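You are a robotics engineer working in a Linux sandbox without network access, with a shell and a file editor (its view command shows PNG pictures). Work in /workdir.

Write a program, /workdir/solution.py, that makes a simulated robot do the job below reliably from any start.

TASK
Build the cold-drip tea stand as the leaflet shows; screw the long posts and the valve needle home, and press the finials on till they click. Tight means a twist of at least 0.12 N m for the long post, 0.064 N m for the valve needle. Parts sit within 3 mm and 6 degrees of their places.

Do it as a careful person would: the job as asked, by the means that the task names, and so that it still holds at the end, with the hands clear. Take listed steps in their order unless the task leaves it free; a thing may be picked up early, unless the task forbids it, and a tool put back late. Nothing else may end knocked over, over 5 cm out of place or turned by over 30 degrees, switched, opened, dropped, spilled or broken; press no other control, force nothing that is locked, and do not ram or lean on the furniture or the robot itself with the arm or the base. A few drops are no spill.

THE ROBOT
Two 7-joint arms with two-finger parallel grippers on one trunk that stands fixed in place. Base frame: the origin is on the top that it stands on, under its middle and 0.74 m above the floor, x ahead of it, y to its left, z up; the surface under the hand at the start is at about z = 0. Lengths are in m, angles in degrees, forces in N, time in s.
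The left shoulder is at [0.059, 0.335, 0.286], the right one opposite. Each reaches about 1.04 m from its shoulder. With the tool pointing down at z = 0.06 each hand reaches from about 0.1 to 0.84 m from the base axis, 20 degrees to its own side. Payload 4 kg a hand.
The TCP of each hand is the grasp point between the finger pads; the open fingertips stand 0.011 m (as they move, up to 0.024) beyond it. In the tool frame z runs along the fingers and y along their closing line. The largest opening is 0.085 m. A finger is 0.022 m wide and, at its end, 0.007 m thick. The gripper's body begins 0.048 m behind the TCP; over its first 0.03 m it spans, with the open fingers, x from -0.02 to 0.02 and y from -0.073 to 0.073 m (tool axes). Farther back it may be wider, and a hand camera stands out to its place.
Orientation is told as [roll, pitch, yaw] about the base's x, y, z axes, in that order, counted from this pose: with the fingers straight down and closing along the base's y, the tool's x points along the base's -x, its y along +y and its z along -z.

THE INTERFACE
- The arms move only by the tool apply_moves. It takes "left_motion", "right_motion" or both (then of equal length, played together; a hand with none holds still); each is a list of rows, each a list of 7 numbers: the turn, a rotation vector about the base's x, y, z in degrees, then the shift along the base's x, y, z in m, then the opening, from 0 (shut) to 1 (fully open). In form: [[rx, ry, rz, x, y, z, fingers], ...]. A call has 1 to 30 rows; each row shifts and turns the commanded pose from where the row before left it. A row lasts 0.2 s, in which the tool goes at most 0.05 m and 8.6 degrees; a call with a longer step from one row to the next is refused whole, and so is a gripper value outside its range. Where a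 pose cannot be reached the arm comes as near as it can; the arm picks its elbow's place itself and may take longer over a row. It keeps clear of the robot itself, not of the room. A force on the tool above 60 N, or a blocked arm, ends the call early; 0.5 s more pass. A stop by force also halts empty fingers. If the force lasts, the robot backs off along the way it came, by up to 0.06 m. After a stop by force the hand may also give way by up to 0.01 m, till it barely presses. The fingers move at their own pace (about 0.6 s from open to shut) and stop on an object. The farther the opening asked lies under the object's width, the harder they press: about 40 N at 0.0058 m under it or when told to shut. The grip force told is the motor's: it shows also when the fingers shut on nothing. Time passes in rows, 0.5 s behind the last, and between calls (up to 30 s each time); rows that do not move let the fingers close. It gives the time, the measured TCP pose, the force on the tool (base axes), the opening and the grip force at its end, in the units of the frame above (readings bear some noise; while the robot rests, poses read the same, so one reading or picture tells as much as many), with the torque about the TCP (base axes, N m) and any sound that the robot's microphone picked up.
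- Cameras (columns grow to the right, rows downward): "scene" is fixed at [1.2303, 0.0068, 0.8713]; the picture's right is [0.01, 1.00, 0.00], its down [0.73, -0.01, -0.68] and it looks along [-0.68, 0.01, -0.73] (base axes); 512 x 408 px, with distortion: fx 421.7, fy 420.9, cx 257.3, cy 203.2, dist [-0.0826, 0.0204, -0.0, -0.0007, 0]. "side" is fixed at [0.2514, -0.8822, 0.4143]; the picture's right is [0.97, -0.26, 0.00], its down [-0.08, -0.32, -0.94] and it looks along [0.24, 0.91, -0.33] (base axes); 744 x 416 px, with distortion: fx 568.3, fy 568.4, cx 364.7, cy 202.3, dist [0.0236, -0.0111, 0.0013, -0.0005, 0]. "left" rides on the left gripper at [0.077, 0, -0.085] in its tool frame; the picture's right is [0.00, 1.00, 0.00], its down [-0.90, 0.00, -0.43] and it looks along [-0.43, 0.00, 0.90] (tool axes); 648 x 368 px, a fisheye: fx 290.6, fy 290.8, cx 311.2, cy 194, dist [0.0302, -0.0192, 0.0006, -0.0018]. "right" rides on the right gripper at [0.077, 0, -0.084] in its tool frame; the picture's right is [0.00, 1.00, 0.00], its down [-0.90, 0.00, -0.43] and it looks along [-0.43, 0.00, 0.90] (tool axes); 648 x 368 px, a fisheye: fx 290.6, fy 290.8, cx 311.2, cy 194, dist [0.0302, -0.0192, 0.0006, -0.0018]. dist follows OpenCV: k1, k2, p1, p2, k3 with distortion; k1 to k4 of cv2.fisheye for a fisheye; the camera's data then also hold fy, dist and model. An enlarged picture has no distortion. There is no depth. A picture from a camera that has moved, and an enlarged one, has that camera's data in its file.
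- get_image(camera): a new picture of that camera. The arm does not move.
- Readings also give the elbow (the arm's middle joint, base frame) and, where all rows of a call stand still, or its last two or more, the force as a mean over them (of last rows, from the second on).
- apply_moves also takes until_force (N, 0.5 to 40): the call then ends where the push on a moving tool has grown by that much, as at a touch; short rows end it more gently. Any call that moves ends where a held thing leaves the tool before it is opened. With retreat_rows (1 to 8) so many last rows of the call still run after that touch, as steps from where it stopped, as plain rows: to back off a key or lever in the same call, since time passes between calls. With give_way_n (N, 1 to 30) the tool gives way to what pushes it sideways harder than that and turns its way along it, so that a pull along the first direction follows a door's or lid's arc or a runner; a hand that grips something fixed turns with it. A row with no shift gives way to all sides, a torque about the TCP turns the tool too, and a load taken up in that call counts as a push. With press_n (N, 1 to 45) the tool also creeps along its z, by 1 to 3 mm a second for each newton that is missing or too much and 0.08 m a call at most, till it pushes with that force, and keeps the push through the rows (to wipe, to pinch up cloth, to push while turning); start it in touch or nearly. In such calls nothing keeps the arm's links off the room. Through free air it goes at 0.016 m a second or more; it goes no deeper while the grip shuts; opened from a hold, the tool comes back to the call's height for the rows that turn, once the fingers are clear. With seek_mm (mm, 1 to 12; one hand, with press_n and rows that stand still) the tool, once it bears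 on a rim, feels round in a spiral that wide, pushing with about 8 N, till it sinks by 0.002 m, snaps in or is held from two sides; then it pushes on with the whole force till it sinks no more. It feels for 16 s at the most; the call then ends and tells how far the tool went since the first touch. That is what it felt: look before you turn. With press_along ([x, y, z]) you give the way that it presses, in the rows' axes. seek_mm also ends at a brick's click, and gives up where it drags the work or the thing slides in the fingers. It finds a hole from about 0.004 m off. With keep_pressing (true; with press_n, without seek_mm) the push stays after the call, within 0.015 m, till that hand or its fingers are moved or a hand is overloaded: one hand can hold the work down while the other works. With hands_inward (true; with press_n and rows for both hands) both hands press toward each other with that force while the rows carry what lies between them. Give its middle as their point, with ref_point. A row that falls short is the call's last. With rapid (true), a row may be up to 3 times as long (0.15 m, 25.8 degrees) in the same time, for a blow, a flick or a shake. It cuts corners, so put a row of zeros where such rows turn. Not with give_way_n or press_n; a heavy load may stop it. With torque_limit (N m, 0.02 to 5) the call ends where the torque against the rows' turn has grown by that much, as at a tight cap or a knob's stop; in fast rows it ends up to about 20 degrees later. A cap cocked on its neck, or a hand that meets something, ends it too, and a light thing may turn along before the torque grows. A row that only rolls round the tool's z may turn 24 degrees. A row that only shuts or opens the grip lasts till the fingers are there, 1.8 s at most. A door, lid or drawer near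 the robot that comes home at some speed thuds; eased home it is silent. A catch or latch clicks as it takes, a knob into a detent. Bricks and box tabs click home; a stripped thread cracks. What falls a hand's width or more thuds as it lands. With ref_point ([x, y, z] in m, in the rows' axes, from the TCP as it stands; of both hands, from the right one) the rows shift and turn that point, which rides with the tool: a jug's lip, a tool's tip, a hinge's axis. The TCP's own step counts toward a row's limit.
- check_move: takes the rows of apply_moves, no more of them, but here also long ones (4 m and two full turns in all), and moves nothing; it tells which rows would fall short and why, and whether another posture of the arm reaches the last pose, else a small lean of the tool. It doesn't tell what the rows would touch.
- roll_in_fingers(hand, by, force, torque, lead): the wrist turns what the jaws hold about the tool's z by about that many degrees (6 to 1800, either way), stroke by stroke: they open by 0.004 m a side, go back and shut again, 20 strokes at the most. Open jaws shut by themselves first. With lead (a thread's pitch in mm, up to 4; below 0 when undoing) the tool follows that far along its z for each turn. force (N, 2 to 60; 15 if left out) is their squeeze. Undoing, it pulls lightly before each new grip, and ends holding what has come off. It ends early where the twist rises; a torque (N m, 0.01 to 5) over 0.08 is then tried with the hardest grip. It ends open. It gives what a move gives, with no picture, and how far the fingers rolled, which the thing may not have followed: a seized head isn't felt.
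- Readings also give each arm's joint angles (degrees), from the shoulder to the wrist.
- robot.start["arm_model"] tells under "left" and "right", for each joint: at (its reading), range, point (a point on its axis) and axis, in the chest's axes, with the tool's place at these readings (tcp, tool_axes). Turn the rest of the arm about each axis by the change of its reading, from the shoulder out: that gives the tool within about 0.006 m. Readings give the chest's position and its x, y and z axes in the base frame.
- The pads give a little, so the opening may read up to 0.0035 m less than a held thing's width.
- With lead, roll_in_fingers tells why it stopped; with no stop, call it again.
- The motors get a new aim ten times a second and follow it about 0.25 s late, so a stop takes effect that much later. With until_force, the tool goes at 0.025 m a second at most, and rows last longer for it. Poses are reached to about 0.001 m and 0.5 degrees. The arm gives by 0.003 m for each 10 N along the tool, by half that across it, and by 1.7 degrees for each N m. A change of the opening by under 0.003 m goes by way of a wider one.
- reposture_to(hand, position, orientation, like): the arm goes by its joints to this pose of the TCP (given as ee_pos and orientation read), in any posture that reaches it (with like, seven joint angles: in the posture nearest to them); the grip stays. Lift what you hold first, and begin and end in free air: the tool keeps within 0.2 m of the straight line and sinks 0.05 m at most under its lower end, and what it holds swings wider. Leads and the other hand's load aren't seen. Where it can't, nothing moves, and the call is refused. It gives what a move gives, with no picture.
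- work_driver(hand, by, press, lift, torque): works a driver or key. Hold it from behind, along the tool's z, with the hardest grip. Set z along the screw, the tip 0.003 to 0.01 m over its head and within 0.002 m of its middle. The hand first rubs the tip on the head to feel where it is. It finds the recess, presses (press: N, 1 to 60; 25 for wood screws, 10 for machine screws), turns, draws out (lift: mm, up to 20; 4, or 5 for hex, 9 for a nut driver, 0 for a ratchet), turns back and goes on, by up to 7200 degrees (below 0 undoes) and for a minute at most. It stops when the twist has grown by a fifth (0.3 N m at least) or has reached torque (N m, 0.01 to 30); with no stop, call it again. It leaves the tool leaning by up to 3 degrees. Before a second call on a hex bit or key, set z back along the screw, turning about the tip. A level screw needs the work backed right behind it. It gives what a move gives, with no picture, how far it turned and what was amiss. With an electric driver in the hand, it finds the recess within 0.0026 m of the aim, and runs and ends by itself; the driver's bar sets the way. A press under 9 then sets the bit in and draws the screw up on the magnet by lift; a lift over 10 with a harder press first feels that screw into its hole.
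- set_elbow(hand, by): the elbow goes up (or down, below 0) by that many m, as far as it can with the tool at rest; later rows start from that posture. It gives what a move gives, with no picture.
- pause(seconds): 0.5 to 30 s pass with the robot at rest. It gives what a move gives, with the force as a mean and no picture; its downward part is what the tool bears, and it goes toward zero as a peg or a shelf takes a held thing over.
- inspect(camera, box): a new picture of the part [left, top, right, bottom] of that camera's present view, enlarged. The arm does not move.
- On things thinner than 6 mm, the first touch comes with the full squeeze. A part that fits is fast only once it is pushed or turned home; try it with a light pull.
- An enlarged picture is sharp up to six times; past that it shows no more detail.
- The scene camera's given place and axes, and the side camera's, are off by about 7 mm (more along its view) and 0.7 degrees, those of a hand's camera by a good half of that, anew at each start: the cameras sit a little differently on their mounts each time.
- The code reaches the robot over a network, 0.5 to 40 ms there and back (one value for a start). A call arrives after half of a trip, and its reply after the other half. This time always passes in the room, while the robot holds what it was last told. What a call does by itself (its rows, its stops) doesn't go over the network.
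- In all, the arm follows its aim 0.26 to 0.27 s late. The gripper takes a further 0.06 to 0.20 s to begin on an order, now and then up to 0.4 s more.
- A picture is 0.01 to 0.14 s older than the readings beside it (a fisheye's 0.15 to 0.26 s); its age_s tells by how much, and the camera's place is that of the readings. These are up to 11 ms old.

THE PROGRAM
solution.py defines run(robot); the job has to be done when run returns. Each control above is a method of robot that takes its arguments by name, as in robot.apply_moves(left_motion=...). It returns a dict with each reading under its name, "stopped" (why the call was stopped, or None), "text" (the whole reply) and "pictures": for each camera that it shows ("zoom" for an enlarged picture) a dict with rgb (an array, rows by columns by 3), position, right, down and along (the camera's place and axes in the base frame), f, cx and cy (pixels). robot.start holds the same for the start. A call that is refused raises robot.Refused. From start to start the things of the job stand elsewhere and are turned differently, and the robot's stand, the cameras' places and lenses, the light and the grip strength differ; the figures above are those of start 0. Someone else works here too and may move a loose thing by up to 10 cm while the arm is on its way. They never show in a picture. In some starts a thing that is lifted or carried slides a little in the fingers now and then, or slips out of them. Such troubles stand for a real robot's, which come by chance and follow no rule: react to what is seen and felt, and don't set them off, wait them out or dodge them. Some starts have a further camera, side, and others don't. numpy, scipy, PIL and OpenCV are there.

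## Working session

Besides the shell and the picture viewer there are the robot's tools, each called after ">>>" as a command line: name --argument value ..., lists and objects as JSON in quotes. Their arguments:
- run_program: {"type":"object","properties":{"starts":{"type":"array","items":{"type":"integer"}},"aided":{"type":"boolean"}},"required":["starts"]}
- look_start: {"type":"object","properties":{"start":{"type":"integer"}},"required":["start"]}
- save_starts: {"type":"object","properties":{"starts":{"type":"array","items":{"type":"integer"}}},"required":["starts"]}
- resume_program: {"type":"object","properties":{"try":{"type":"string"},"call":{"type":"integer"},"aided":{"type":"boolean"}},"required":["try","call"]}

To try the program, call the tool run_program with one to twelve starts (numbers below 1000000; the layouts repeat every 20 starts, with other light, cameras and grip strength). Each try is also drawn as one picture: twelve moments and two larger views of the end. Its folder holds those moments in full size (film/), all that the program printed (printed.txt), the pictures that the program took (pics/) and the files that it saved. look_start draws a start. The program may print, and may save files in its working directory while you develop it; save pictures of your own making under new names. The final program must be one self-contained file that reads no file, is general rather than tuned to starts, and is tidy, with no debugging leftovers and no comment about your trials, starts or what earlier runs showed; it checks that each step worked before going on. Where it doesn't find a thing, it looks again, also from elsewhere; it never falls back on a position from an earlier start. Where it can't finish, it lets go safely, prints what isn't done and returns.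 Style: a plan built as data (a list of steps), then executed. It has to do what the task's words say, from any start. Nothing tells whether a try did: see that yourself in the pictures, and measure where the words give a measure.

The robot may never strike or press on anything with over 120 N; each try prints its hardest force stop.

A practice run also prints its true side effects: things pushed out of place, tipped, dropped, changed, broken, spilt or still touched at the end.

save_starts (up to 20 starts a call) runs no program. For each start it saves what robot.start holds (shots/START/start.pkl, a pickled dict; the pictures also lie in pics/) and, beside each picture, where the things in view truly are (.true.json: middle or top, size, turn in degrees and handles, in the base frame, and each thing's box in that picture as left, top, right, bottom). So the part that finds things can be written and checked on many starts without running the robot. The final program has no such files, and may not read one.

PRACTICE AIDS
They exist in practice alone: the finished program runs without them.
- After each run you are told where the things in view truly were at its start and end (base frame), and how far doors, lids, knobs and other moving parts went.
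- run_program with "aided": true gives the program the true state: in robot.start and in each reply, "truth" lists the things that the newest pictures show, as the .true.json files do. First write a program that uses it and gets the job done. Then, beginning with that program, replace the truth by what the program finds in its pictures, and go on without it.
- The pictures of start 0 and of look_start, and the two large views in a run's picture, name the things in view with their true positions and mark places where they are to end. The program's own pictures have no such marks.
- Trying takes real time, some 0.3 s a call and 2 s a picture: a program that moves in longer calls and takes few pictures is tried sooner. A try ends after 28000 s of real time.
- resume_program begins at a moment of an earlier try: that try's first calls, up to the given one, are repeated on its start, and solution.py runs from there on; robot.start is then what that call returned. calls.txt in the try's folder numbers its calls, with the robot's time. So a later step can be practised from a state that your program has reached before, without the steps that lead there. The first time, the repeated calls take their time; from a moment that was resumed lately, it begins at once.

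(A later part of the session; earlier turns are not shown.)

View /workdir/runs/018_start131/film.png

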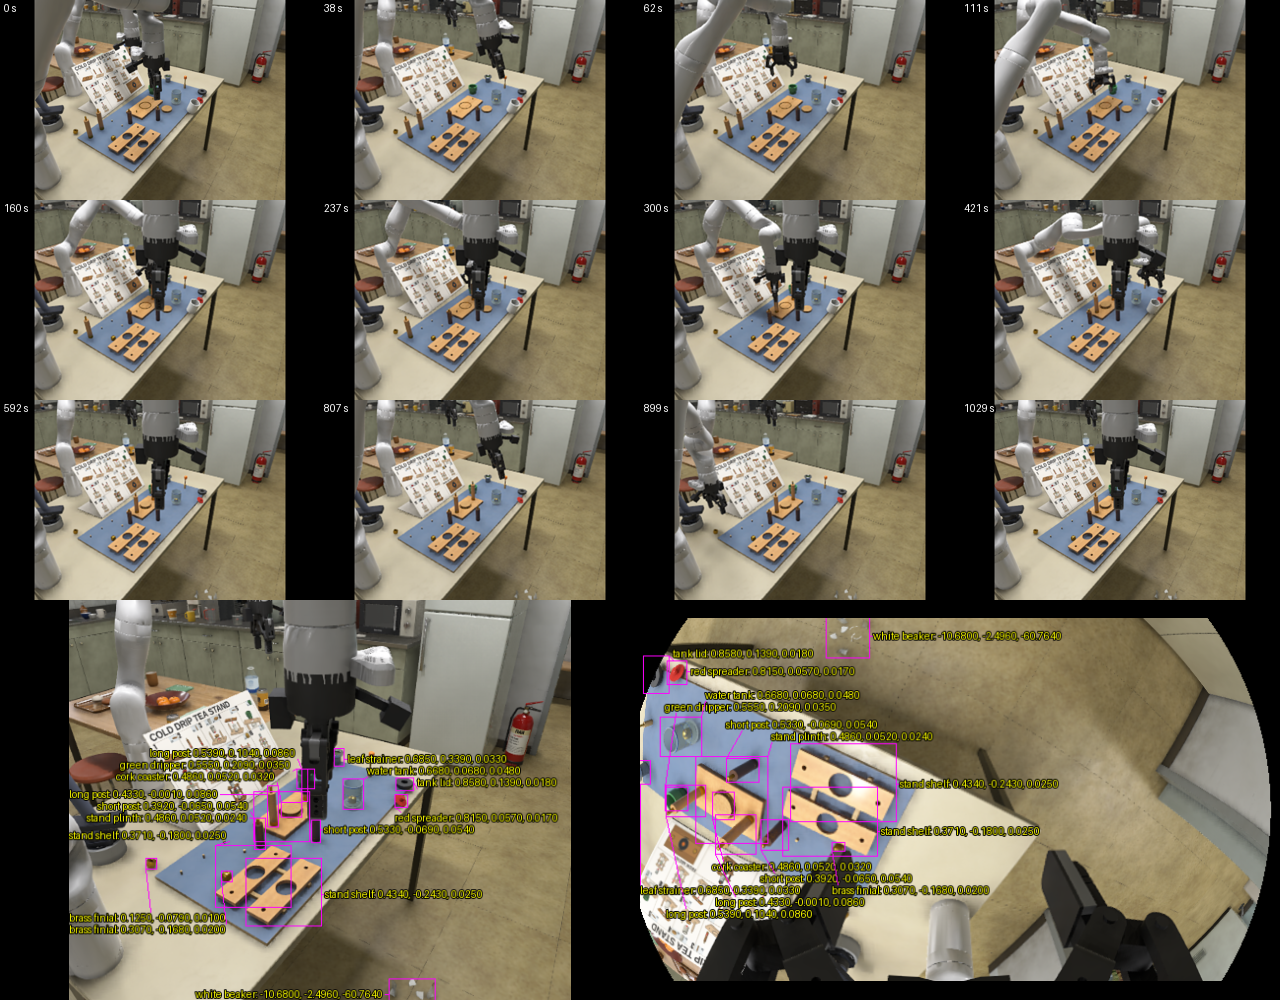

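```bash
cd /workdir && wc -l src/m*.py && cat src/m0_head.py src/m2_parts.py src/m2b_hand.py
```

```text
   100 src/m0_head.py
   190 src/m1_shapes.py
    89 src/m2_parts.py
    64 src/m2b_hand.py
   295 src/m3_vision.py
   276 src/m4_find.py
   236 src/m5_arm.py
   169 src/m6_ways.py
   212 src/m7_cell.py
   260 src/m8_handle.py
   359 src/m9_build.py
  2250 total
"""Builds the cold-drip tea stand with two arms, guided by the hand cameras and by touch."""
import heapq
import itertools
from collections import Counter
from dataclasses import dataclass, field, replace
from functools import cache, cached_property
from typing import NamedTuple

import cv2
import numpy as np
from scipy.optimize import minimize
from scipy.spatial import ConvexHull
from scipy.spatial.transform import Rotation

MM = 0.001
UP = np.array([0.0, 0.0, 1.0])
HANDS = ("left", "right")


class Trouble(Exception):
    """Something went wrong that another attempt may mend."""


# ---------------------------------------------------------------- poses

def pose(rotation=None, position=(0, 0, 0)):
    """A 4 x 4 pose."""
    out = np.eye(4)
    if rotation is not None:
        out[:3, :3] = rotation
    out[:3, 3] = position
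    return out


def shift(x=0.0, y=0.0, z=0.0):
    return pose(None, (x, y, z))


def turn(axis, degrees):
    """A turn about an axis, given as 'x', 'y', 'z' or as a vector."""
    axis = np.eye(3)["xyz".index(axis)] if isinstance(axis, str) else unit(axis)
    return pose(cv2.Rodrigues(axis * np.radians(degrees))[0])


def inverse(p):
    return pose(p[:3, :3].T, -p[:3, :3].T @ p[:3, 3])


def apply(p, points):
    return np.asarray(points) @ p[:3, :3].T + p[:3, 3]


def unit(v):
    v = np.asarray(v, float)
    return v / (np.linalg.norm(v, axis=-1, keepdims=True) + 1e-12)


def moved(p, offset):
    """The pose shifted along the base's axes."""
    return pose(p[:3, :3], p[:3, 3] + offset)


def nudged(p, step):
    """The pose shifted by step[:3] and turned in place by step[3:] (base axes, radians)."""
    return pose(cv2.Rodrigues(np.array(step[3:], float))[0] @ p[:3, :3], p[:3, 3] + step[:3])


def turn_between(a, b):
    """The rotation vector (base axes, degrees) that takes the axes of a to those of b."""
    return Rotation.from_matrix(b[:3, :3] @ a[:3, :3].T).as_rotvec(degrees=True)


def angle(a, b):
    return float(np.degrees(np.arccos(np.clip(unit(a) @ unit(b), -1, 1))))


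def distance(a, b):
    return float(np.linalg.norm(a[:3, 3] - b[:3, 3]))


def heading(p):
    """Where the pose's x axis points, in degrees about the vertical."""
    return float(np.degrees(np.arctan2(p[1, 0], p[0, 0])))


def standing(position, yaw=0.0):
    return moved(turn("z", yaw), position)


def glide(start, goal, step=0.04):
    """Poses along the straight way from start to goal, one for each row."""
    spin = turn_between(start, goal)
    count = int(max(distance(start, goal) / step, np.linalg.norm(spin) / 8)) + 1
    return [nudged(start, np.r_[goal[:3, 3] - start[:3, 3], np.radians(spin)] * (k + 1) / count) for k in range(count)]


def glide_through(poses, step):
    return [p for a, b in itertools.pairwise(poses) for p in glide(a, b, step)]


WOOD, BRASS, HOLE = ("wood", "glossy wood"), ("brass",), ()
POST_X = 75
OBLONG = ("plinth", "shelf")

SHAPES = {
    "plinth": Shape(Solid([(0, 0), (0.5, 0), (2, 1.5), (2, 14.8), (0.8, 16), (0, 16)], WOOD, core=(98, 53)),
                    Solid(tube(31, 34, 16, 19), BRASS),
                    *(Solid(rod(3, 16, 27, 0.8), BRASS, at=(x, 0)) for x in (POST_X, -POST_X))),
    "shelf": Shape(Solid(rod(1, 0, 10), WOOD, core=(94, 28)), Solid(rod(23, 0, 10), HOLE),
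                   *(Solid(rod(4.6, 0, 10), HOLE, at=(x, 0)) for x in (POST_X, -POST_X))),
    "long post": Shape(Solid(rod(11, 0, 100), (*WOOD, "shaded wood", "dark wood")),
                       Solid(rod(4, 100, 120, 1), BRASS)),
    "short post": Shape(Solid(rod(11, 0, 70), ("dark wood", "shaded wood")), Solid(rod(4, 70, 87, 1), BRASS)),
    "coaster": Shape(Solid(rod(29, 0, 12), ("wood",))),
    "beaker": Shape(Solid([(0, 0), (27, 0), (27, 64), (24, 64), (24, 5), (0, 5)], ("white",))),
    "dripper": Shape(Solid([(0, 0), (21.7, 0), (21.7, 24), (27, 24), (27, 50), (23, 50), (18, 4), (0, 4)],
                           ("green",))),
    "strainer": Shape(Solid([(0, 0), (15.5, 0), (17.5, 2), (17.5, 36.5), (26, 36.5), (26, 44.7), (15.5, 44.7),
                             (15.5, 35.5), (0, 35.5)], ("white", "steel", "black", "leaves")),
                      Solid(rod(15.5, 31, 35.5), ("leaves",))),
    "spreader": Shape(Solid([(0, 0), (13.7, 0), (13.7, 6), (22, 6), (22, 9), (7, 9), (7, 23), (0, 23)], ("red",))),
    "finial": Shape(Solid([(0, 9), (4.3, 9), (4.3, 1), (5.4, 1), (5.4, 0), (10.3, 0), (10.8, 1), (10.8, 8.3),
                           (10.4, 8.6), (10.8, 8.9), (10.8, 12.6), (8.1, 17.6), (3.5, 19.7), (0, 20)], BRASS)),
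    "tank": Shape(Solid([(0, 0), (21, 0), (21, 9), (28, 9), (28, 75), (25, 75), (25, 12), (0, 12)], ("glass",)),
                  Solid(rod(11.7, 12, 26), BRASS)),
    "lid": Shape(Solid([(11, 0), (24, 0), (24, 6), (28, 6), (28, 15.5), (27, 16.5), (11, 16.5)],
                       ("black", "steel"))),
    "needle": Shape(Solid([(0, 70), (9, 70), (9, 86.5), (7.2, 90), (0, 90)], ("orange",)),
                    Solid(rod(3, 0, 70), BRASS)),
    "leaflet": Shape(Solid(rod(1, -8, 1), ("paper",), core=(212, 153))),
    "table": Shape(Solid(rod(2, -200, 0), ("table",), core=(1200, 1200))),
    "pillar": Shape(Solid(rod(60, 0, 340), ("white",))),
    "mast": Shape(Solid(rod(60, 0, 700), ("steel",))),
    "joint": Shape(Solid([(0, -50), (35, -35), (50, 0), (35, 35), (0, 50)], ("white",))),
    "peg": Shape(Solid(rod(4, 0, 12), ("steel",))),
    "holder": Shape(Solid(rod(10, 0, 42), WOOD)),
}

# For each part, in mm: its width where it is gripped, the heights between which it has that width,
# and the height that the fingers must stay above as it is seated.
GRIPS = {
    "plinth": (68, 16, 19, 16.3),
    "shelf": (58, 0, 10, -3),
    "long post": (22, 0, 100, 30),
    "short post": (22, 0, 70, 20),
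    "coaster": (58, 0, 12, 5.5),
    "beaker": (54, 0, 64, 10),
    "dripper": (54, 24, 50, 29),
    "strainer": (52, 36.5, 44.7, 38),
    "spreader": (14, 9, 23, 11.5),
    "finial": (22, 0, 13, 2.5),
    "tank": (56, 9, 75, 20),
    "lid": (56, 6, 16, 8.5),
    "needle": (18, 70, 88, 69),
}


@dataclass(eq=False)
class Thing:
    """A shape at a pose, from which the hand keeps a margin away."""
    name: str
    pose: np.ndarray = None
    shape: Shape = None
    margin: float = 2.5 * MM
    score: float = 1.0  # how surely it was seen there; 0 when it is lost
    known: bool = False  # whether it is clear how it lies

    def __post_init__(self):
        self.shape = self.shape or SHAPES[self.name]

    @property
    def middle(self):
        return apply(self.pose, self.shape.middle)

    @property
    def tilt(self):
        return angle(self.pose[:3, 2], UP)

    @property
    def width(self):
        return GRIPS[self.name][0] * MM

    @property
    def waist(self):
        """The middle of the stretch where it is gripped, in its own frame."""
        return UP * np.mean(GRIPS[self.name][1:3]) * MM

    def lose(self):
        self.score, self.known = 0.0, False
# ---------------------------------------------------------------- the hand

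DOWN = pose(np.diag([-1.0, 1.0, -1.0]))
WIDEST = 0.085
PAD_HALF_WIDTH = 0.011
PALM = 0.043


def fingertip(width):
    """How far the fingertips stand beyond the TCP at this opening."""
    return np.sqrt(0.05715 ** 2 - (width / 2 - 0.005) ** 2) - 0.0321


def finger_ends(width):
    """The corners of the fingers' ends in the tool's frame."""
    return np.array([(x, side * (width / 2 + y), fingertip(width)) for x in (-PAD_HALF_WIDTH, PAD_HALF_WIDTH)
                     for y in (0, 7 * MM) for side in (-1, 1)])


def hand_blocks(width):
    """Convex blocks (corner lists, tool frame) that make up the hand: two fingers first, then the rest."""
    y, tip, shut = width / 2 / MM, fingertip(width) / MM, 1 - width / WIDEST

    def prism(low, high, outline, side=1):
        return np.array([(x, side * b, c) for x in (low, high) for b, c in outline]) * MM

    def box(low, high, half, top, bottom):
        return prism(low, high, [(-half, top), (half, top), (half, bottom), (-half, bottom)])

    def barrel(radius, top, bottom):
        return np.array([(radius * np.cos(a), radius * np.sin(a), z)
                         for a in np.arange(12) * np.pi / 6 for z in (top, bottom)]) * MM

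    finger = [(y, tip), (y + 7, tip), (y + 14, tip - 30), (y, tip - 38)]
    knuckle = [(y, tip - 38), (y + 14, tip - 30), (y + 32, tip - 47), (y + 32, tip - 56), (y + 2, tip - 50)]
    link = [(y + 2, tip - 46), (y + 32, tip - 52), (70 - 7 * shut, -90 + 24 * shut), (30, -92), (8, -76)]
    return [*(prism(-half, half, outline, side) for half, outline in ((11, finger), (14, knuckle), (19.5, link))
              for side in (-1, 1)),
            box(-22, 22, 20, -50, -90), box(-37, 37, 38, -70, -100), barrel(39, -85, -230), barrel(50, -230, -355),
            box(35, 90, 22, -83, -125), box(35, 82, 46, -122, -158), box(-59, -30, 16, -68, -112)]


@cache
def hand_cloud(millimetres):
    """Balls (x, y, z, radius) over the hand's surface at this opening."""
    balls = []
    for k, block in enumerate(hand_blocks(millimetres * MM)):
        spacing, radius = np.array((4, 0) if k < 2 else (9, 2) if k < 7 else (30, 8) if k == 9 else (16, 5)) * MM
        shares = np.array([(i, j, 16 - i - j) for i in range(17) for j in range(17 - i)]) / 16
        faces = (shares @ block[ConvexHull(block).simplices]).reshape(-1, 3)
        points = thinned(np.concatenate([block, faces]), spacing)
        balls.append(np.c_[points, np.full(len(points), radius)])
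    return np.concatenate(balls)


def tool_cloud(width, shape=None, held=None):
    """Balls over the hand and over a part that it holds at the pose held (in the tool's frame)."""
    hand = hand_cloud(round(width / MM))
    if shape is None:
        return hand
    points = apply(held, shape.hull)
    return np.concatenate([hand, np.c_[points, np.zeros(len(points))]])
```

```bash
cd /workdir && cat src/m9_build.py
```

```text
# ---------------------------------------------------------------- building

@dataclass(frozen=True)
class Step:
    """One part and how it is fitted; lengths are in mm, from the middle of the plinth's foot."""
    part: str
    on: str = None  # the part that gives it its place
    x: float = 0  # where its foot ends: along the plinth
    z: float = 0  # and above it
    rise: float = 20  # how far above that it is clear of the stand
    depth: float = 0  # how far it slides on or in
    thread: float = 0  # how far it is then screwed in, at 1 mm a turn
    twist: float = 0  # the twist (N m) that it is screwed to
    click: bool = False

    @property
    def seat(self):
        return shift(self.x * MM, 0, self.z * MM)


SIDES = (POST_X, -POST_X)
PLAN = [
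    Step("plinth"),
    *(Step("long post", "plinth", x, 16, rise=25, depth=7, thread=4, twist=0.17) for x in SIDES),
    Step("coaster", "plinth", 0, 16, rise=20, depth=3),
    Step("beaker", "coaster", 0, 28, rise=18),
    Step("shelf", "long post", 0, 116, rise=34, depth=20),
    Step("dripper", "shelf", 0, 102, rise=46, depth=24),
    Step("strainer", "dripper", 0, 116, rise=50, depth=36),
    Step("spreader", "strainer", 0, 155, rise=22, depth=6),
    *(Step("short post", "long post", x, 126, rise=25, depth=10) for x in SIDES),
    Step("shelf", "short post", 0, 196, rise=32, depth=17),
    *(Step("finial", "short post", x, 206, rise=22, depth=7, click=True) for x in SIDES),
    Step("tank", "shelf", 0, 197, rise=42, depth=9),
    Step("needle", "tank", 0, 210, rise=77, depth=10, thread=3, twist=0.09),
    Step("lid", "tank", 0, 266, rise=46, depth=6),
]
FRAME = ("plinth", "long post", "shelf", "short post")
ATTEMPTS = 7
STROKE, WRIST_RANGE = 208, 140
LOOSE, OVER_SEAT, SEATED, THREADED, FAST = range(5)


@dataclass
class Job:
    """How far a step has come."""
    step: Step
    stage: int = LOOSE
    arm: Arm = None
    part: Thing = None
    misses: int = 0  # insertions that failed with the present grasp
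    turned: float = 0
    stand_checked: bool = False

    @property
    def in_hand(self):
        return bool(self.arm and self.arm.load)


class Builder(Handler):
    """Carries out the steps of the plan."""

    def __init__(self, robot):
        super().__init__(robot)
        self.done, self.job = [], None

    def carry_out(self, step):
        """Does one step, trying again where something goes wrong; returns whether it is done."""
        self.job = Job(step)
        for _ in range(ATTEMPTS):
            try:
                if not self.loose:
                    self.get_bearings([each.part for each in PLAN])
                self.free_hands(self.job)
                part = self.fit(self.job) if step.on else self.lay_plinth()
            except Trouble as trouble:
                print(f"{step.part}: {trouble}")
            else:
                self.loose.remove(part)
                self.built.append(Thing(step.part, part.pose, margin=0.0))
                self.done.append(step)
                return True
        return False

    def free_hands(self, job):
        """Sets down a part that is held in a way that is of no use."""
        for arm in self.arms:
            if arm.load and (arm is not job.arm or job.misses > 1 and job.step.part != "needle"):
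                job.stage, job.arm = LOOSE, None
                self.put_back(arm)

    def finish(self):
        """Lets go of what is still held and takes both hands clear."""
        for arm in sorted(self.arms, key=lambda arm: not arm.load):
            try:
                if arm.load and self.job.stage >= SEATED:
                    arm.let_go()
                    arm.rise_to(arm.aim[2, 3] + STANDOFF)
                elif arm.load:
                    self.put_back(arm)
                self.park(arm)
            except Trouble as trouble:
                print(f"{arm.hand} hand: {trouble}")

    def lay_plinth(self):
        """Sees to it that the plinth lies where the stand can be built on it."""
        def within_reach(place):
            tools = [place @ s.seat @ shift(z=SHAPES[s.part].height + 0.015) @ DOWN for s in PLAN if s.thread]
            return all(min(arm.model.strain(tool) for arm in self.arms) < 1.1 for tool in tools)

        for _ in range(4):
            plinth, = self.candidates("plinth")
            if not within_reach(plinth.pose):
                self.reposition(plinth, within_reach)
                continue
            plinth.known = any([self.calibrate_on(arm, plinth, NEAR_STATIONS)
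                                for arm in sorted(self.arms, key=Arm.is_home)])
            if plinth.known:
                return plinth
        raise Trouble("it does not lie within reach")

    def fit(self, job):
        """Takes a step on from where it stands; returns the fitted part."""
        step = job.step
        if job.stage == LOOSE and job.part and not job.part.score:
            self.look_for_lost(job)
        if job.stage == LOOSE and not job.in_hand:
            self.fetch(job)
        if job.stage < SEATED and job.in_hand:
            self.insert(job)
        if job.stage < FAST and (step.thread or step.click):
            if not job.in_hand or step.thread and angle(job.arm.tool[:3, 2], -UP) > 4:
                self.check_fit(job)
                self.grip_from_above(job)
            if step.thread:
                self.screw_home(job)
            else:
                self.click_home(job)
        self.check_fit(job)
        return job.part

    def look_for_lost(self, job):
        """Looks over the table for the part; if it is not there, it may have fallen onto its seat."""
        self.take_stock()
        for part in self.loose:
            if part.name == job.step.part and not part.score:
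                job.arm, job.part, job.stage = min(self.arms, key=Arm.is_home), part, OVER_SEAT

    def seats(self, step):
        """The poses in which the step's part may be put on the stand."""
        return spun([(0.0, moved(self.built[0].pose @ step.seat, UP * step.thread * MM))], step.part)

    def fetch(self, job):
        """Takes the step's part in a hand that can fit it, setting it down another way first where need be."""
        step, job.misses, job.turned = job.step, 0, 0
        seats, rise = self.seats(step), (step.rise + step.thread) * MM
        tilts = UPRIGHT_TILTS + STEEP_TILTS * (step.part == "needle")
        for _ in range(8):
            parts = self.candidates(step.part)
            parts = [job.part] if job.part in parts else parts
            choice = ((step.thread and self.choose_grasp(parts, (0,), seats, rise))
                      or self.choose_grasp(parts, tilts, seats, rise))
            if not choice:
                job.arm = None
                self.reposition(parts[0])
                continue
            job.arm, job.part, _ = choice
            if self.pick(*choice):
                return
        raise Trouble("no grasp suits it")

    def grip_from_above(self, job):
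        """Takes hold of the part where it sits, with the hand upright."""
        choice = self.choose_grasp([job.part], (0,), self.seats(job.step), job.step.rise * MM)
        if not choice or not self.take_hold(*choice):
            raise Trouble("no hand gets hold of it from above")
        job.arm, job.stage = choice[0], max(job.stage, SEATED)

    def fit_built(self, things, views, screens, sigma, reach=0.0, yaw=0.0):
        """Lays some of the built parts on the pictures; the fit's place tells how they have to be moved."""
        frame = self.built[0].pose
        shape = Assembly([(t.shape, inverse(frame) @ t.pose) for t in things])
        screens = screens + [(t.shape, t.pose) for t in self.built if t not in things and reach < 0.05]
        place = frame @ turn("z", yaw)
        if reach:
            place = best_shift(shape, views, place, np.eye(3), reach, screens, steps=max(8, int(reach / 0.005)))
        fit = fit_pose(shape, views, place, sigma, screens=screens,
                       spreads=[s for s in (3, 2, 1.5, 1, 0.6, 0.4) if s < 1.6 * sigma[0]])
        return fit._replace(place=standing([*fit.place[:2, 3], MAT_TOP], heading(fit.place)) @ inverse(frame))

    def search_built(self, things, views, screens, reach, yaw):
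        """The same where they may have been shifted by up to reach and turned by up to yaw."""
        fits = (self.fit_built(things, views, screens, [3, 3, 0.3, 0, 0, 3], reach, degrees)
                for degrees in range(-yaw, yaw + 1, 5))
        return max(fits, key=lambda fit: fit.evidence)

    def move_stand(self, motion):
        for thing in self.built:
            thing.pose = motion @ thing.pose

    def measure_stand(self, job, view, screens):
        """Brings the place of all that is built up to date, and looks for it anew if it is not seen there."""
        frame = [t for t in self.built if t.name in FRAME]
        fit = self.fit_built(frame, [view], screens, [1.5, 1.5, 0.3, 0, 0, 0.4])
        if fit.quality < 0.7:
            wider = self.search_built(frame, [view], screens, 0.02, 10)
            fit = wider if wider.quality > max(fit.quality + 0.15, 0.55) else fit
        if fit.quality > 0.4:
            self.move_stand(fit.place)
        elif not job.stand_checked:
            job.stand_checked = True
            views = self.views(job.arm, self.built[0].middle, 0.25, [(0.5, 0), (0.5, 80)], job.arm.azimuth)
            if views:
                fit = self.search_built(self.built, views, [], 0.12, 30)
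                if fit.quality > 0.5:
                    self.move_stand(fit.place)
            raise Trouble("the stand was not seen in its place")

    def measure_seat(self, job, view, place):
        """Where the job's part, now at place, has to go; measured on the parts that it goes on."""
        step, screens = job.step, [(job.part.shape, place)]
        self.measure_stand(job, view, screens)
        plinth, offsets = self.built[0].pose, []
        hosts = [(thing, done) for thing, done in zip(self.built[1:], self.done[1:])
                 if thing.name == step.on and (done.x == step.x or step.part == "shelf")]
        for thing, done in hosts[-2 if step.part == "shelf" else -1:]:
            motion, quality, _ = self.fit_built([thing], [view], screens, [0.7, 0.7, 0.2, 0, 0, 0.2])
            offsets.append(((motion if quality > 0.35 else np.eye(4)) @ thing.pose - plinth @ done.seat)[:3, 3])
        offset = np.mean(offsets, 0) * [1, 1, 0] * (1 if step.depth else 0.5) if offsets else 0
        return moved(plinth @ step.seat, offset + UP * step.thread * MM * (job.stage < FAST))

    def insert(self, job):
        """Puts the load on its seat, or on the start of its thread, and keeps hold of it."""
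        arm, step, rise = job.arm, job.step, job.step.rise * MM
        job.misses += 1
        _, view = self.hover(arm, self.seats(step), rise)
        place = arm.tool @ arm.held
        seat = self.measure_seat(job, view, place)
        if step.part == "shelf":
            target = seat @ turn("z", 180 * (seat[:3, 0] @ place[:3, 0] < 0))
        else:
            target = upright(place, seat[:3, 3])
        tool = target @ inverse(arm.held)
        arm.creep(moved(tool, UP * rise))
        job.stage, job.part.pose, arm.aim = OVER_SEAT, target, arm.tool
        if not arm.creep(moved(tool, UP * (step.depth + 5) * MM)):
            arm.aim = moved(arm.aim, (arm.tool - arm.aim)[:3, 3] / 2)
            if not arm.creep(moved(tool, -UP * 0.004), step=0.002):
                arm.creep(moved(tool, -UP * 0.008), step=0.002)

        def within(millimetres):
            return (step.click and arm.clicked) or arm.tool[2, 3] - tool[2, 3] < millimetres * MM

        allowed = np.clip(0.3 * step.depth, 2, 3) if step.depth else 6
        if not within(allowed):
            arm.press(8)
        if not within(allowed) and arm.press(10, seek_mm=4):
            allowed = max(allowed, min(step.depth - 2, 5))
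        if not within(allowed):
            arm.rise_to(tool[2, 3] + rise)
            raise Trouble("it does not go in")
        job.stage, job.misses = SEATED, 0

    def room_to_turn(self, arm, part, centred):
        """The least and the most degrees by which the hand can turn from the pose centred."""
        room, cloud = self.room(arm, without=part), tool_cloud(part.width + 0.012)

        def free(degrees):
            return room.crowding([centred @ turn("z", degrees)], cloud) < np.inf

        return [max(itertools.takewhile(free, range(0, 300 * way, 8 * way)), key=abs, default=0) for way in (-1, 1)]

    def screw_home(self, job):
        """Turns the part stroke by stroke, pressing it down, till it stops twice in a row at the step's twist."""
        arm, step = job.arm, job.step
        foot = (arm.tool @ arm.held)[:3, 3]
        centred = upright(arm.tool @ DOWN, [*foot[:2], arm.tool[2, 3]]) @ DOWN
        least, most = self.room_to_turn(arm, job.part, centred)
        job.stage, at, stopped, limit = THREADED, 0, False, job.turned + (step.thread + 2) * 360
        while job.turned < limit:
            middle = at - arm.roll
            low, high = max(least, middle - WRIST_RANGE), min(most, middle + WRIST_RANGE)
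            span = min(high - low, STROKE)
            if span < 40:
                raise Trouble("there is no room to turn it")
            first = np.clip(middle - span / 2, low, high - span)
            arm.let_go()
            turns = np.linspace(at, first, int(abs(at - first) / 22) + 2)[1:]
            arm.travel([centred @ turn("z", degrees) for degrees in turns], rapid=True)
            if not arm.grip(job.part):
                raise Trouble("the fingers did not close on it")
            force = np.clip(10 + 8 * (job.turned / 360 - step.thread - 0.5), 10, 24)
            degrees, tight = arm.twist(span, 3 if stopped else 8, force, step.twist)
            at, job.turned = first + degrees, job.turned + degrees
            if tight and stopped and degrees < 30:
                if job.turned < 360:
                    raise Trouble("it jams")
                job.stage = FAST
                return
            stopped = tight
        raise Trouble("it does not get tight")

    def click_home(self, job):
        """Presses the part harder and harder till it has clicked; if none is heard, tries it with a light pull."""
        arm = job.arm
        for force in (12, 25, 40):
            if not arm.clicked:
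                arm.press(force)
        if not arm.clicked:
            arm.follow(glide(arm.aim, arm.tool, 0.005))
            if not arm.creep(moved(arm.aim, UP * job.step.rise * MM), force=6, step=0.002):
                job.stage, job.misses = OVER_SEAT, 2
                raise Trouble("it does not click")
        job.stage = FAST

    def check_fit(self, job):
        """Takes the hand away and looks whether the part sits in its place; where in doubt, from more sides."""
        arm, step, part, shape = job.arm, job.step, job.part, job.part.shape
        if arm.load:
            arm.let_go()
        part.pose, part.score = self.seats(step)[0][1], 1.0
        top = apply(part.pose, UP * shape.height)
        arm.rise_to(top[2] + 0.07)
        views = self.views(arm, top, 0.11, [(0.16, 0)], arm.azimuth) or [arm.look(top, 0.11)]
        seat, screens = self.measure_seat(job, views[0], part.pose), [(t.shape, t.pose) for t in self.built]

        def sits(place):
            screwed_in = np.clip(seat[2, 3] - place[2, 3], 0, step.thread * MM * (job.stage == THREADED))
            return distance(moved(place, UP * screwed_in), seat) < 3 * MM and angle(place[:3, 2], UP) < 6

        fit = fit_pose(shape, views, seat, [2, 2, 1, 3, 3, 1], screens=screens)
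        if job.stage < SEATED or certainty(shape, views, fit) < SURE or not sits(fit.place):
            views += self.views(arm, top, 0.11, [(0.2, 70), (0.2, -70)], arm.azimuth)
            raised = moved(seat, UP * max(step.depth, 3) * MM / 2)
            starts = [seat, moved(seat, UP * step.depth * MM),
                      *(tipped(shape, raised, axis, lean) for axis in "xy" for lean in (12, -12))]
            fit = max((fit_pose(shape, views, start, [3, 3, 3, 6, 6, 2], screens=screens) for start in starts),
                      key=lambda fit: fit.quality + 0.15 * sits(fit.place))
        sure = certainty(shape, views, fit)
        fitted = sure > SURE and sits(fit.place)
        felt = {SEATED: 0.25 < sure <= SURE, THREADED: sure > 0.25, FAST: True}.get(job.stage)
        if fitted or felt:
            part.pose = moved(seat, (fit.place - seat)[:3, 3] * [1, 1, 0] * fitted)
            return
        job.stage, part.pose, part.known = LOOSE, fit.place, True
        if sure <= SURE:
            part.lose()
        raise Trouble("it does not sit right" if part.known else "it is not in its place")


def run(robot):
    builder = Builder(robot)
    for number, step in enumerate(PLAN):
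        if not builder.carry_out(step):
            print("Not done:", ", ".join(each.part for each in PLAN[number:]))
            break
    else:
        print("The stand is built.")
    builder.finish()
```

```bash
cd /workdir && cat src/m8_handle.py
```

```text
# ---------------------------------------------------------------- handling parts

UPRIGHT_TILTS = (0, 10, -10, 20, -20, 30, -30)
STEEP_TILTS = (40, -40, 50, -50, 60, -60, 70, -70)
LYING_TILTS = (50, -50, 70, -70, 90, -90, 110, -110, 135, -135)
SET_DOWN_RISE = 0.04
GRASP_SLACK = 2 * MM  # how far a real grasp may differ from the planned one


def ways_to_lie(part):
    """The axes with which the part may be set down, each with the hand's leans from the part's axis.

    The plinth is heavy, so the hand leans for it, which spares the shoulder.
    """
    ways = [(np.eye(4), (15, -15) if part.name == "plinth" else UPRIGHT_TILTS + STEEP_TILTS)]
    return ways + [(turn("y", tilt), LYING_TILTS) for tilt in (90, -90) if part.tilt > 45]


def hovers(tool, rise):
    """Poses above a seat, (cost, pose); those aside from it let the camera see past the held part."""
    back = -unit(tool[:3, 0] * [1, 1, 0])
    return [(cost, moved(tool, UP * rise + back * aside)) for cost, aside in ((0, 0.04), (0.5, 0.02), (1.2, 0))]


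def upright(place, position):
    """The pose at that position, turned the least so that its z is vertical."""
    lean = unit(np.cross(place[:3, 2], UP)) * np.radians(angle(place[:3, 2], UP))
    return nudged(place, np.r_[position - place[:3, 3], lean])


def spun(targets, name):
    """The targets, (cost, pose), in all turns about the vertical that make no difference to the part."""
    return [(cost, place @ turn("z", spin)) for cost, place in targets
            for spin in range(0, 360, 360 if place[2, 2] < 0.9 else 180 if name in OBLONG else 15)]


def anywhere(place):
    return True


class Handler(Bench):
    """Picks parts up, carries them and sets them down."""

    def placings(self, arm, room, part, held, targets, rise):
        """Yields (cost, (tool pose, hover pose)) with which the arm could put the part on one of the targets."""
        hands = np.concatenate([tool_cloud(part.width), tool_cloud(part.width + 0.012)])
        loaded = tool_cloud(part.width, part.shape, held) + [0, 0, 0, 3 * MM]
        tools = [(cost, place @ inverse(held)) for cost, place in targets]
        tools = [(cost + arm.model.strain(tool) + min(arm.model.strain(moved(tool, UP * STANDOFF)), 4) / 2, tool)
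                 for cost, tool in tools]
        options = [(cost + extra + arm.model.strain(hover), (tool, hover))
                   for cost, tool in tools if cost < np.inf for extra, hover in hovers(tool, rise)]
        return cheapest(options, lambda o: room.crowding([o[0], moved(o[0], UP * rise / 2)], hands),
                        lambda o: room.crowding([moved(o[0], UP * rise), o[1]], loaded))

    def way_to_place(self, arm, room, joints, start, part, held, targets, rise, accept=None):
        """The way on which the arm can carry the part from start to above a target, and the tool's pose there."""
        cloud = tool_cloud(part.width, part.shape, held)
        best = itertools.islice(self.placings(arm, room, part, held, targets, rise), 24)
        best = sorted(best, key=lambda b: b[0] + np.linalg.norm(turn_between(start, b[1][0])) / 300)
        for _, (tool, hover) in best[:10]:
            route = room.route(arm.model, joints, start, hover, cloud, column(tool, rise), accept)
            if route:
                return route[0], tool
        return None

    def way_for_load(self, arm, targets, rise):
        """The same for what the arm holds now."""
        return self.way_to_place(arm, self.room(arm, slack=GRASP_SLACK), arm.joints, arm.aim, arm.load, arm.held,
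                                 targets, rise, arm.can_follow)

    def choose_grasp(self, parts, tilts, targets, rise):
        """The best (arm, part, grasp) for taking one of the parts to one of the targets, or None."""
        rooms = {(arm, part): self.room(arm, without=part) for arm in self.arms for part in parts}
        options, placing_costs, dead_ends = [], {}, Counter()
        for part in parts if targets else ():
            for cost, grasp in grasps(part, tilts, targets[0][1][2, :3], self.table):
                options += [(cost + arm.model.strain(grasp.tool) + arm.model.strain(moved(grasp.tool, UP * STANDOFF))
                             + np.linalg.norm(turn_between(arm.aim, grasp.tool)) / 300 + 0.3 * arm.is_home(),
                             (arm, part, grasp))
                            for arm in self.arms]

        def picking(option):
            arm, part, grasp = option
            cloud, poses = tool_cloud(grasp.opening), column(grasp.tool, STANDOFF)
            if dead_ends[arm, grasp.tilt] > 3:
                return np.inf
            if min(part.shape.gap(apply(inverse(part.pose) @ p, cloud[:, :3])).min() for p in poses) < 0:
                return np.inf
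            return rooms[arm, part].crowding(poses, cloud)

        def placing(option):
            arm, part, grasp = option
            key = (arm, grasp.tilt, *np.round(grasp.held[:3, 3] / 0.002))
            if key not in placing_costs:
                best = self.placings(arm, rooms[arm, part], part, grasp.held, targets, rise)
                placing_costs[key] = next(best, (np.inf,))[0]
            return placing_costs[key]

        def leads_there(arm, part, grasp, joints, start):
            above, down = moved(grasp.tool, UP * STANDOFF), column(grasp.tool, STANDOFF)
            route = self.room(arm).route(arm.model, joints, start, above, tool_cloud(grasp.opening), down + down[::-1])
            return route and self.way_to_place(arm, rooms[arm, part], route[1], above, part, grasp.held, targets, rise)

        for _, (arm, part, grasp) in itertools.islice(cheapest(options, placing, picking), 24):
            if leads_there(arm, part, grasp, arm.joints, arm.aim):
                return arm, part, grasp
            if not arm.is_home() and leads_there(arm, part, grasp, arm.HOME_JOINTS, arm.home):
                return arm, part, replace(grasp, from_home=True)
            dead_ends[arm, grasp.tilt] += 1
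        return None

    def take_hold(self, arm, part, grasp):
        """Closes the fingers on the part; returns False where a closer look calls for another grasp."""
        self.make_way_for(arm)
        if grasp.from_home:
            self.park(arm)
        arm.opening, spin = grasp.opening, inverse(part.pose) @ grasp.place
        if not self.move(arm, moved(grasp.tool, UP * STANDOFF), column(grasp.tool, STANDOFF)):
            self.park(arm)
            raise Trouble("there is no way to it")
        if not self.confirm(arm, part):
            return False
        tool = part.pose @ spin @ inverse(grasp.held)
        if self.room(arm, without=part).crowding(column(tool, STANDOFF), tool_cloud(grasp.opening)) == np.inf:
            return False
        arm.clicked = False
        blocked = arm.creep(moved(tool, UP * 0.04), tool) and arm.tool[2, 3] > tool[2, 3] + 2.5 * MM
        if blocked:
            self.feel_pegs(arm)
        if blocked or not arm.grip(part):
            arm.rise_to(tool[2, 3] + STANDOFF)
            part.known = False
            raise Trouble("the fingers met something" if blocked else "the fingers did not close on it")
        arm.held = inverse(arm.tool) @ part.pose @ spin
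        arm.held[1, 3] -= apply(arm.held, part.waist)[1]
        return True

    def feel_pegs(self, arm):
        """Notes something small and unseen under the fingertips."""
        for side in (-1, 1):
            tip = apply(arm.tool, [0, side * (arm.width / 2 + 4 * MM), fingertip(arm.width)])
            if tip[2] < MAT_TOP + 0.016:
                self.fixtures.append(Thing("peg", shift(*tip) @ shift(z=-0.012), margin=0.0))

    def pick(self, arm, part, grasp):
        """Takes the part and lifts it; returns False where a closer look calls for another grasp."""
        if not self.take_hold(arm, part, grasp):
            return False
        if part.name == "shelf" and 1.5 * MAT_TOP < part.pose[2, 3] < 3 * MAT_TOP:
            self.fixtures.append(Thing("rails", moved(part.pose, -UP * 0.01), part.shape, margin=0.0))
        elif part.name == "long post" and part.tilt < 10 and part.pose[2, 3] < 2 * MAT_TOP:
            self.fixtures.append(Thing("peg", part.pose))
        clear = moved(arm.aim, UP * 0.012)
        inward = self.room_inward(arm, clear) if part.name == "plinth" else 0
        arm.travel(glide(arm.aim, clear, 0.004)
                   + glide_through([clear, moved(clear, inward), moved(arm.aim, inward + UP * STANDOFF)], 0.02))
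        return True

    def room_inward(self, arm, start):
        """The shift by which the load can be drawn towards the shoulder, where the arm lifts more."""
        room, cloud = self.room(arm), arm.cloud() + [0, 0, 0, 4 * MM]
        way = (arm.model.shoulder - start[:3, 3]) * [1, 1, 0]
        shifts = [unit(way) * d for d in np.arange(0.01, np.linalg.norm(way) - 0.6, 0.01)]
        free = itertools.takewhile(lambda s: room.crowding(column(moved(start, s), STANDOFF), cloud) < np.inf, shifts)
        return [np.zeros(3), *free][-1]

    def hover(self, arm, targets, rise):
        """Carries the load near one of the targets and measures it there; returns that target and the picture."""
        shape = arm.load.shape
        for _ in range(2):
            held, way = arm.held, self.way_for_load(arm, targets, rise)
            if not way:
                raise Trouble("there is no way to its place")
            arm.travel(way[0])
            target = way[1] @ held
            view = arm.look(apply(target, shape.middle) + UP * rise / 2, max(0.11, shape.reach + 0.02))
            self.measure_load(arm, view)
            if distance(held, arm.held) < 0.005 and angle(held[:3, 2], arm.held[:3, 2]) < 5:
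                break
        return target, view

    def measure_load(self, arm, view):
        """Measures how the load sits in the fingers, where it may have slid down or swung."""
        shape, believed, across = arm.load.shape, arm.tool @ arm.held, arm.tool[:3, 1]
        pads = arm.tool @ shift(z=fingertip(arm.width) - 0.012)
        whole = edges_in_view(view, shape, believed).distinct_length().sum() + 0.04

        def trial(swing, slide, doubt):
            """The best fit after that swing and up to that slide, and how much speaks for it."""
            start = moved(pads @ turn("y", swing) @ inverse(pads) @ believed, -UP * slide / 2)
            start = best_shift(shape, [view], start, (UP * slide / 0.036, across / 8), 0.018)
            fit = fit_pose(shape, [view], start, [1, 1, 2 if slide else 1, 0.7, 3 if swing else 1, 0.5],
                           pads, spreads=(2, 1.5, 1, 0.6, 0.4))
            aside = apply(fit.place - start, arm.load.waist)[:2]
            return fit.evidence / whole - doubt - np.sum((aside / 0.006) ** 2), fit

        trials = [trial(0, 0, 0)]
        if trials[0][0] < 0.35:
            trials += [trial(0, 0.012, 0.08), trial(0, 0.036, 0.1)]
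        if max(merit for merit, _ in trials) < 0.22 and shape.reach > 0.02:
            trials += [trial(swing * way, 0.036, 0.2) for swing in (6, 12, 19, 27, 36, 46, 58) for way in (1, -1)]
        _, fit = max(trials, key=lambda trial: trial[0])
        if fit.quality > 0.45:
            arm.held = inverse(arm.tool) @ fit.place

    def set_down(self, arm, targets):
        """Sets the load down on one of the targets on the mat."""
        part = arm.load
        target, _ = self.hover(arm, targets, SET_DOWN_RISE)
        tool = target @ inverse(arm.held)
        arm.creep(moved(tool, UP * SET_DOWN_RISE))
        part.pose = settled(part.shape, moved(target, self.lower(arm, tool) - tool[:3, 3]), MAT_TOP)
        part.known = part.tilt < 6 and part.name != "finial"

    def lower(self, arm, tool):
        """Lowers the load till it rests, about where the hand is at that pose; returns where the hand let go."""
        weight = max(-arm.force[2], 0)
        if not arm.creep(moved(tool, UP * 0.008)):
            arm.creep(moved(tool, -UP * 0.012), force=weight + 3, step=0.002)
        position = arm.tool[:3, 3]
        arm.let_go()
        arm.rise_to(position[2] + STANDOFF)
        return position

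    def put_back(self, arm):
        """Sets the load down on the mat in whatever way its grasp allows, or else where it was taken from."""
        part, above = arm.load, moved(arm.gripped_at, UP * STANDOFF)
        for lie, _ in ways_to_lie(part):
            spots = spun(self.free_spots(part, lie, anywhere), part.name)
            if self.way_for_load(arm, spots, SET_DOWN_RISE):
                return self.set_down(arm, spots)
        if distance(arm.aim, arm.gripped_at) > STANDOFF and not self.move(arm, above):
            raise Trouble("there is no place to set it down")
        part.pose, part.known = arm.gripped_at @ arm.held, False
        self.lower(arm, arm.gripped_at)

    def reposition(self, part, suits=anywhere):
        """Sets the part down in the middle of the mat: upright, or else on its side, ready to be stood up."""
        room = self.room(self.arms[0], without=part)

        def can_be_raised(place):
            if distance(place, part.pose) < 0.04 and angle(place[:3, 2], part.pose[:3, 2]) < 25:
                return False
            return any(min(arm.model.strain(grasp.tool) + arm.model.strain(moved(grasp.tool, UP * STANDOFF))
                           for arm in self.arms) < 3
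                       and room.crowding(column(grasp.tool, STANDOFF), tool_cloud(grasp.opening) + [0, 0, 0, MM]) < 9
                       for _, grasp in grasps(Thing(part.name, place), (50, -50, 60), UP, self.table))

        for lie, tilts in ways_to_lie(part):
            spots = spun(self.free_spots(part, lie, suits if lie[2, 2] > 0.9 else can_be_raised), part.name)
            choice = self.choose_grasp([part], tilts, spots, SET_DOWN_RISE)
            if choice:
                if self.pick(*choice):
                    self.set_down(choice[0], spots)
                return
        for arm in self.arms:
            self.park(arm)
        part.known = False
        raise Trouble("no hand can take it")
```

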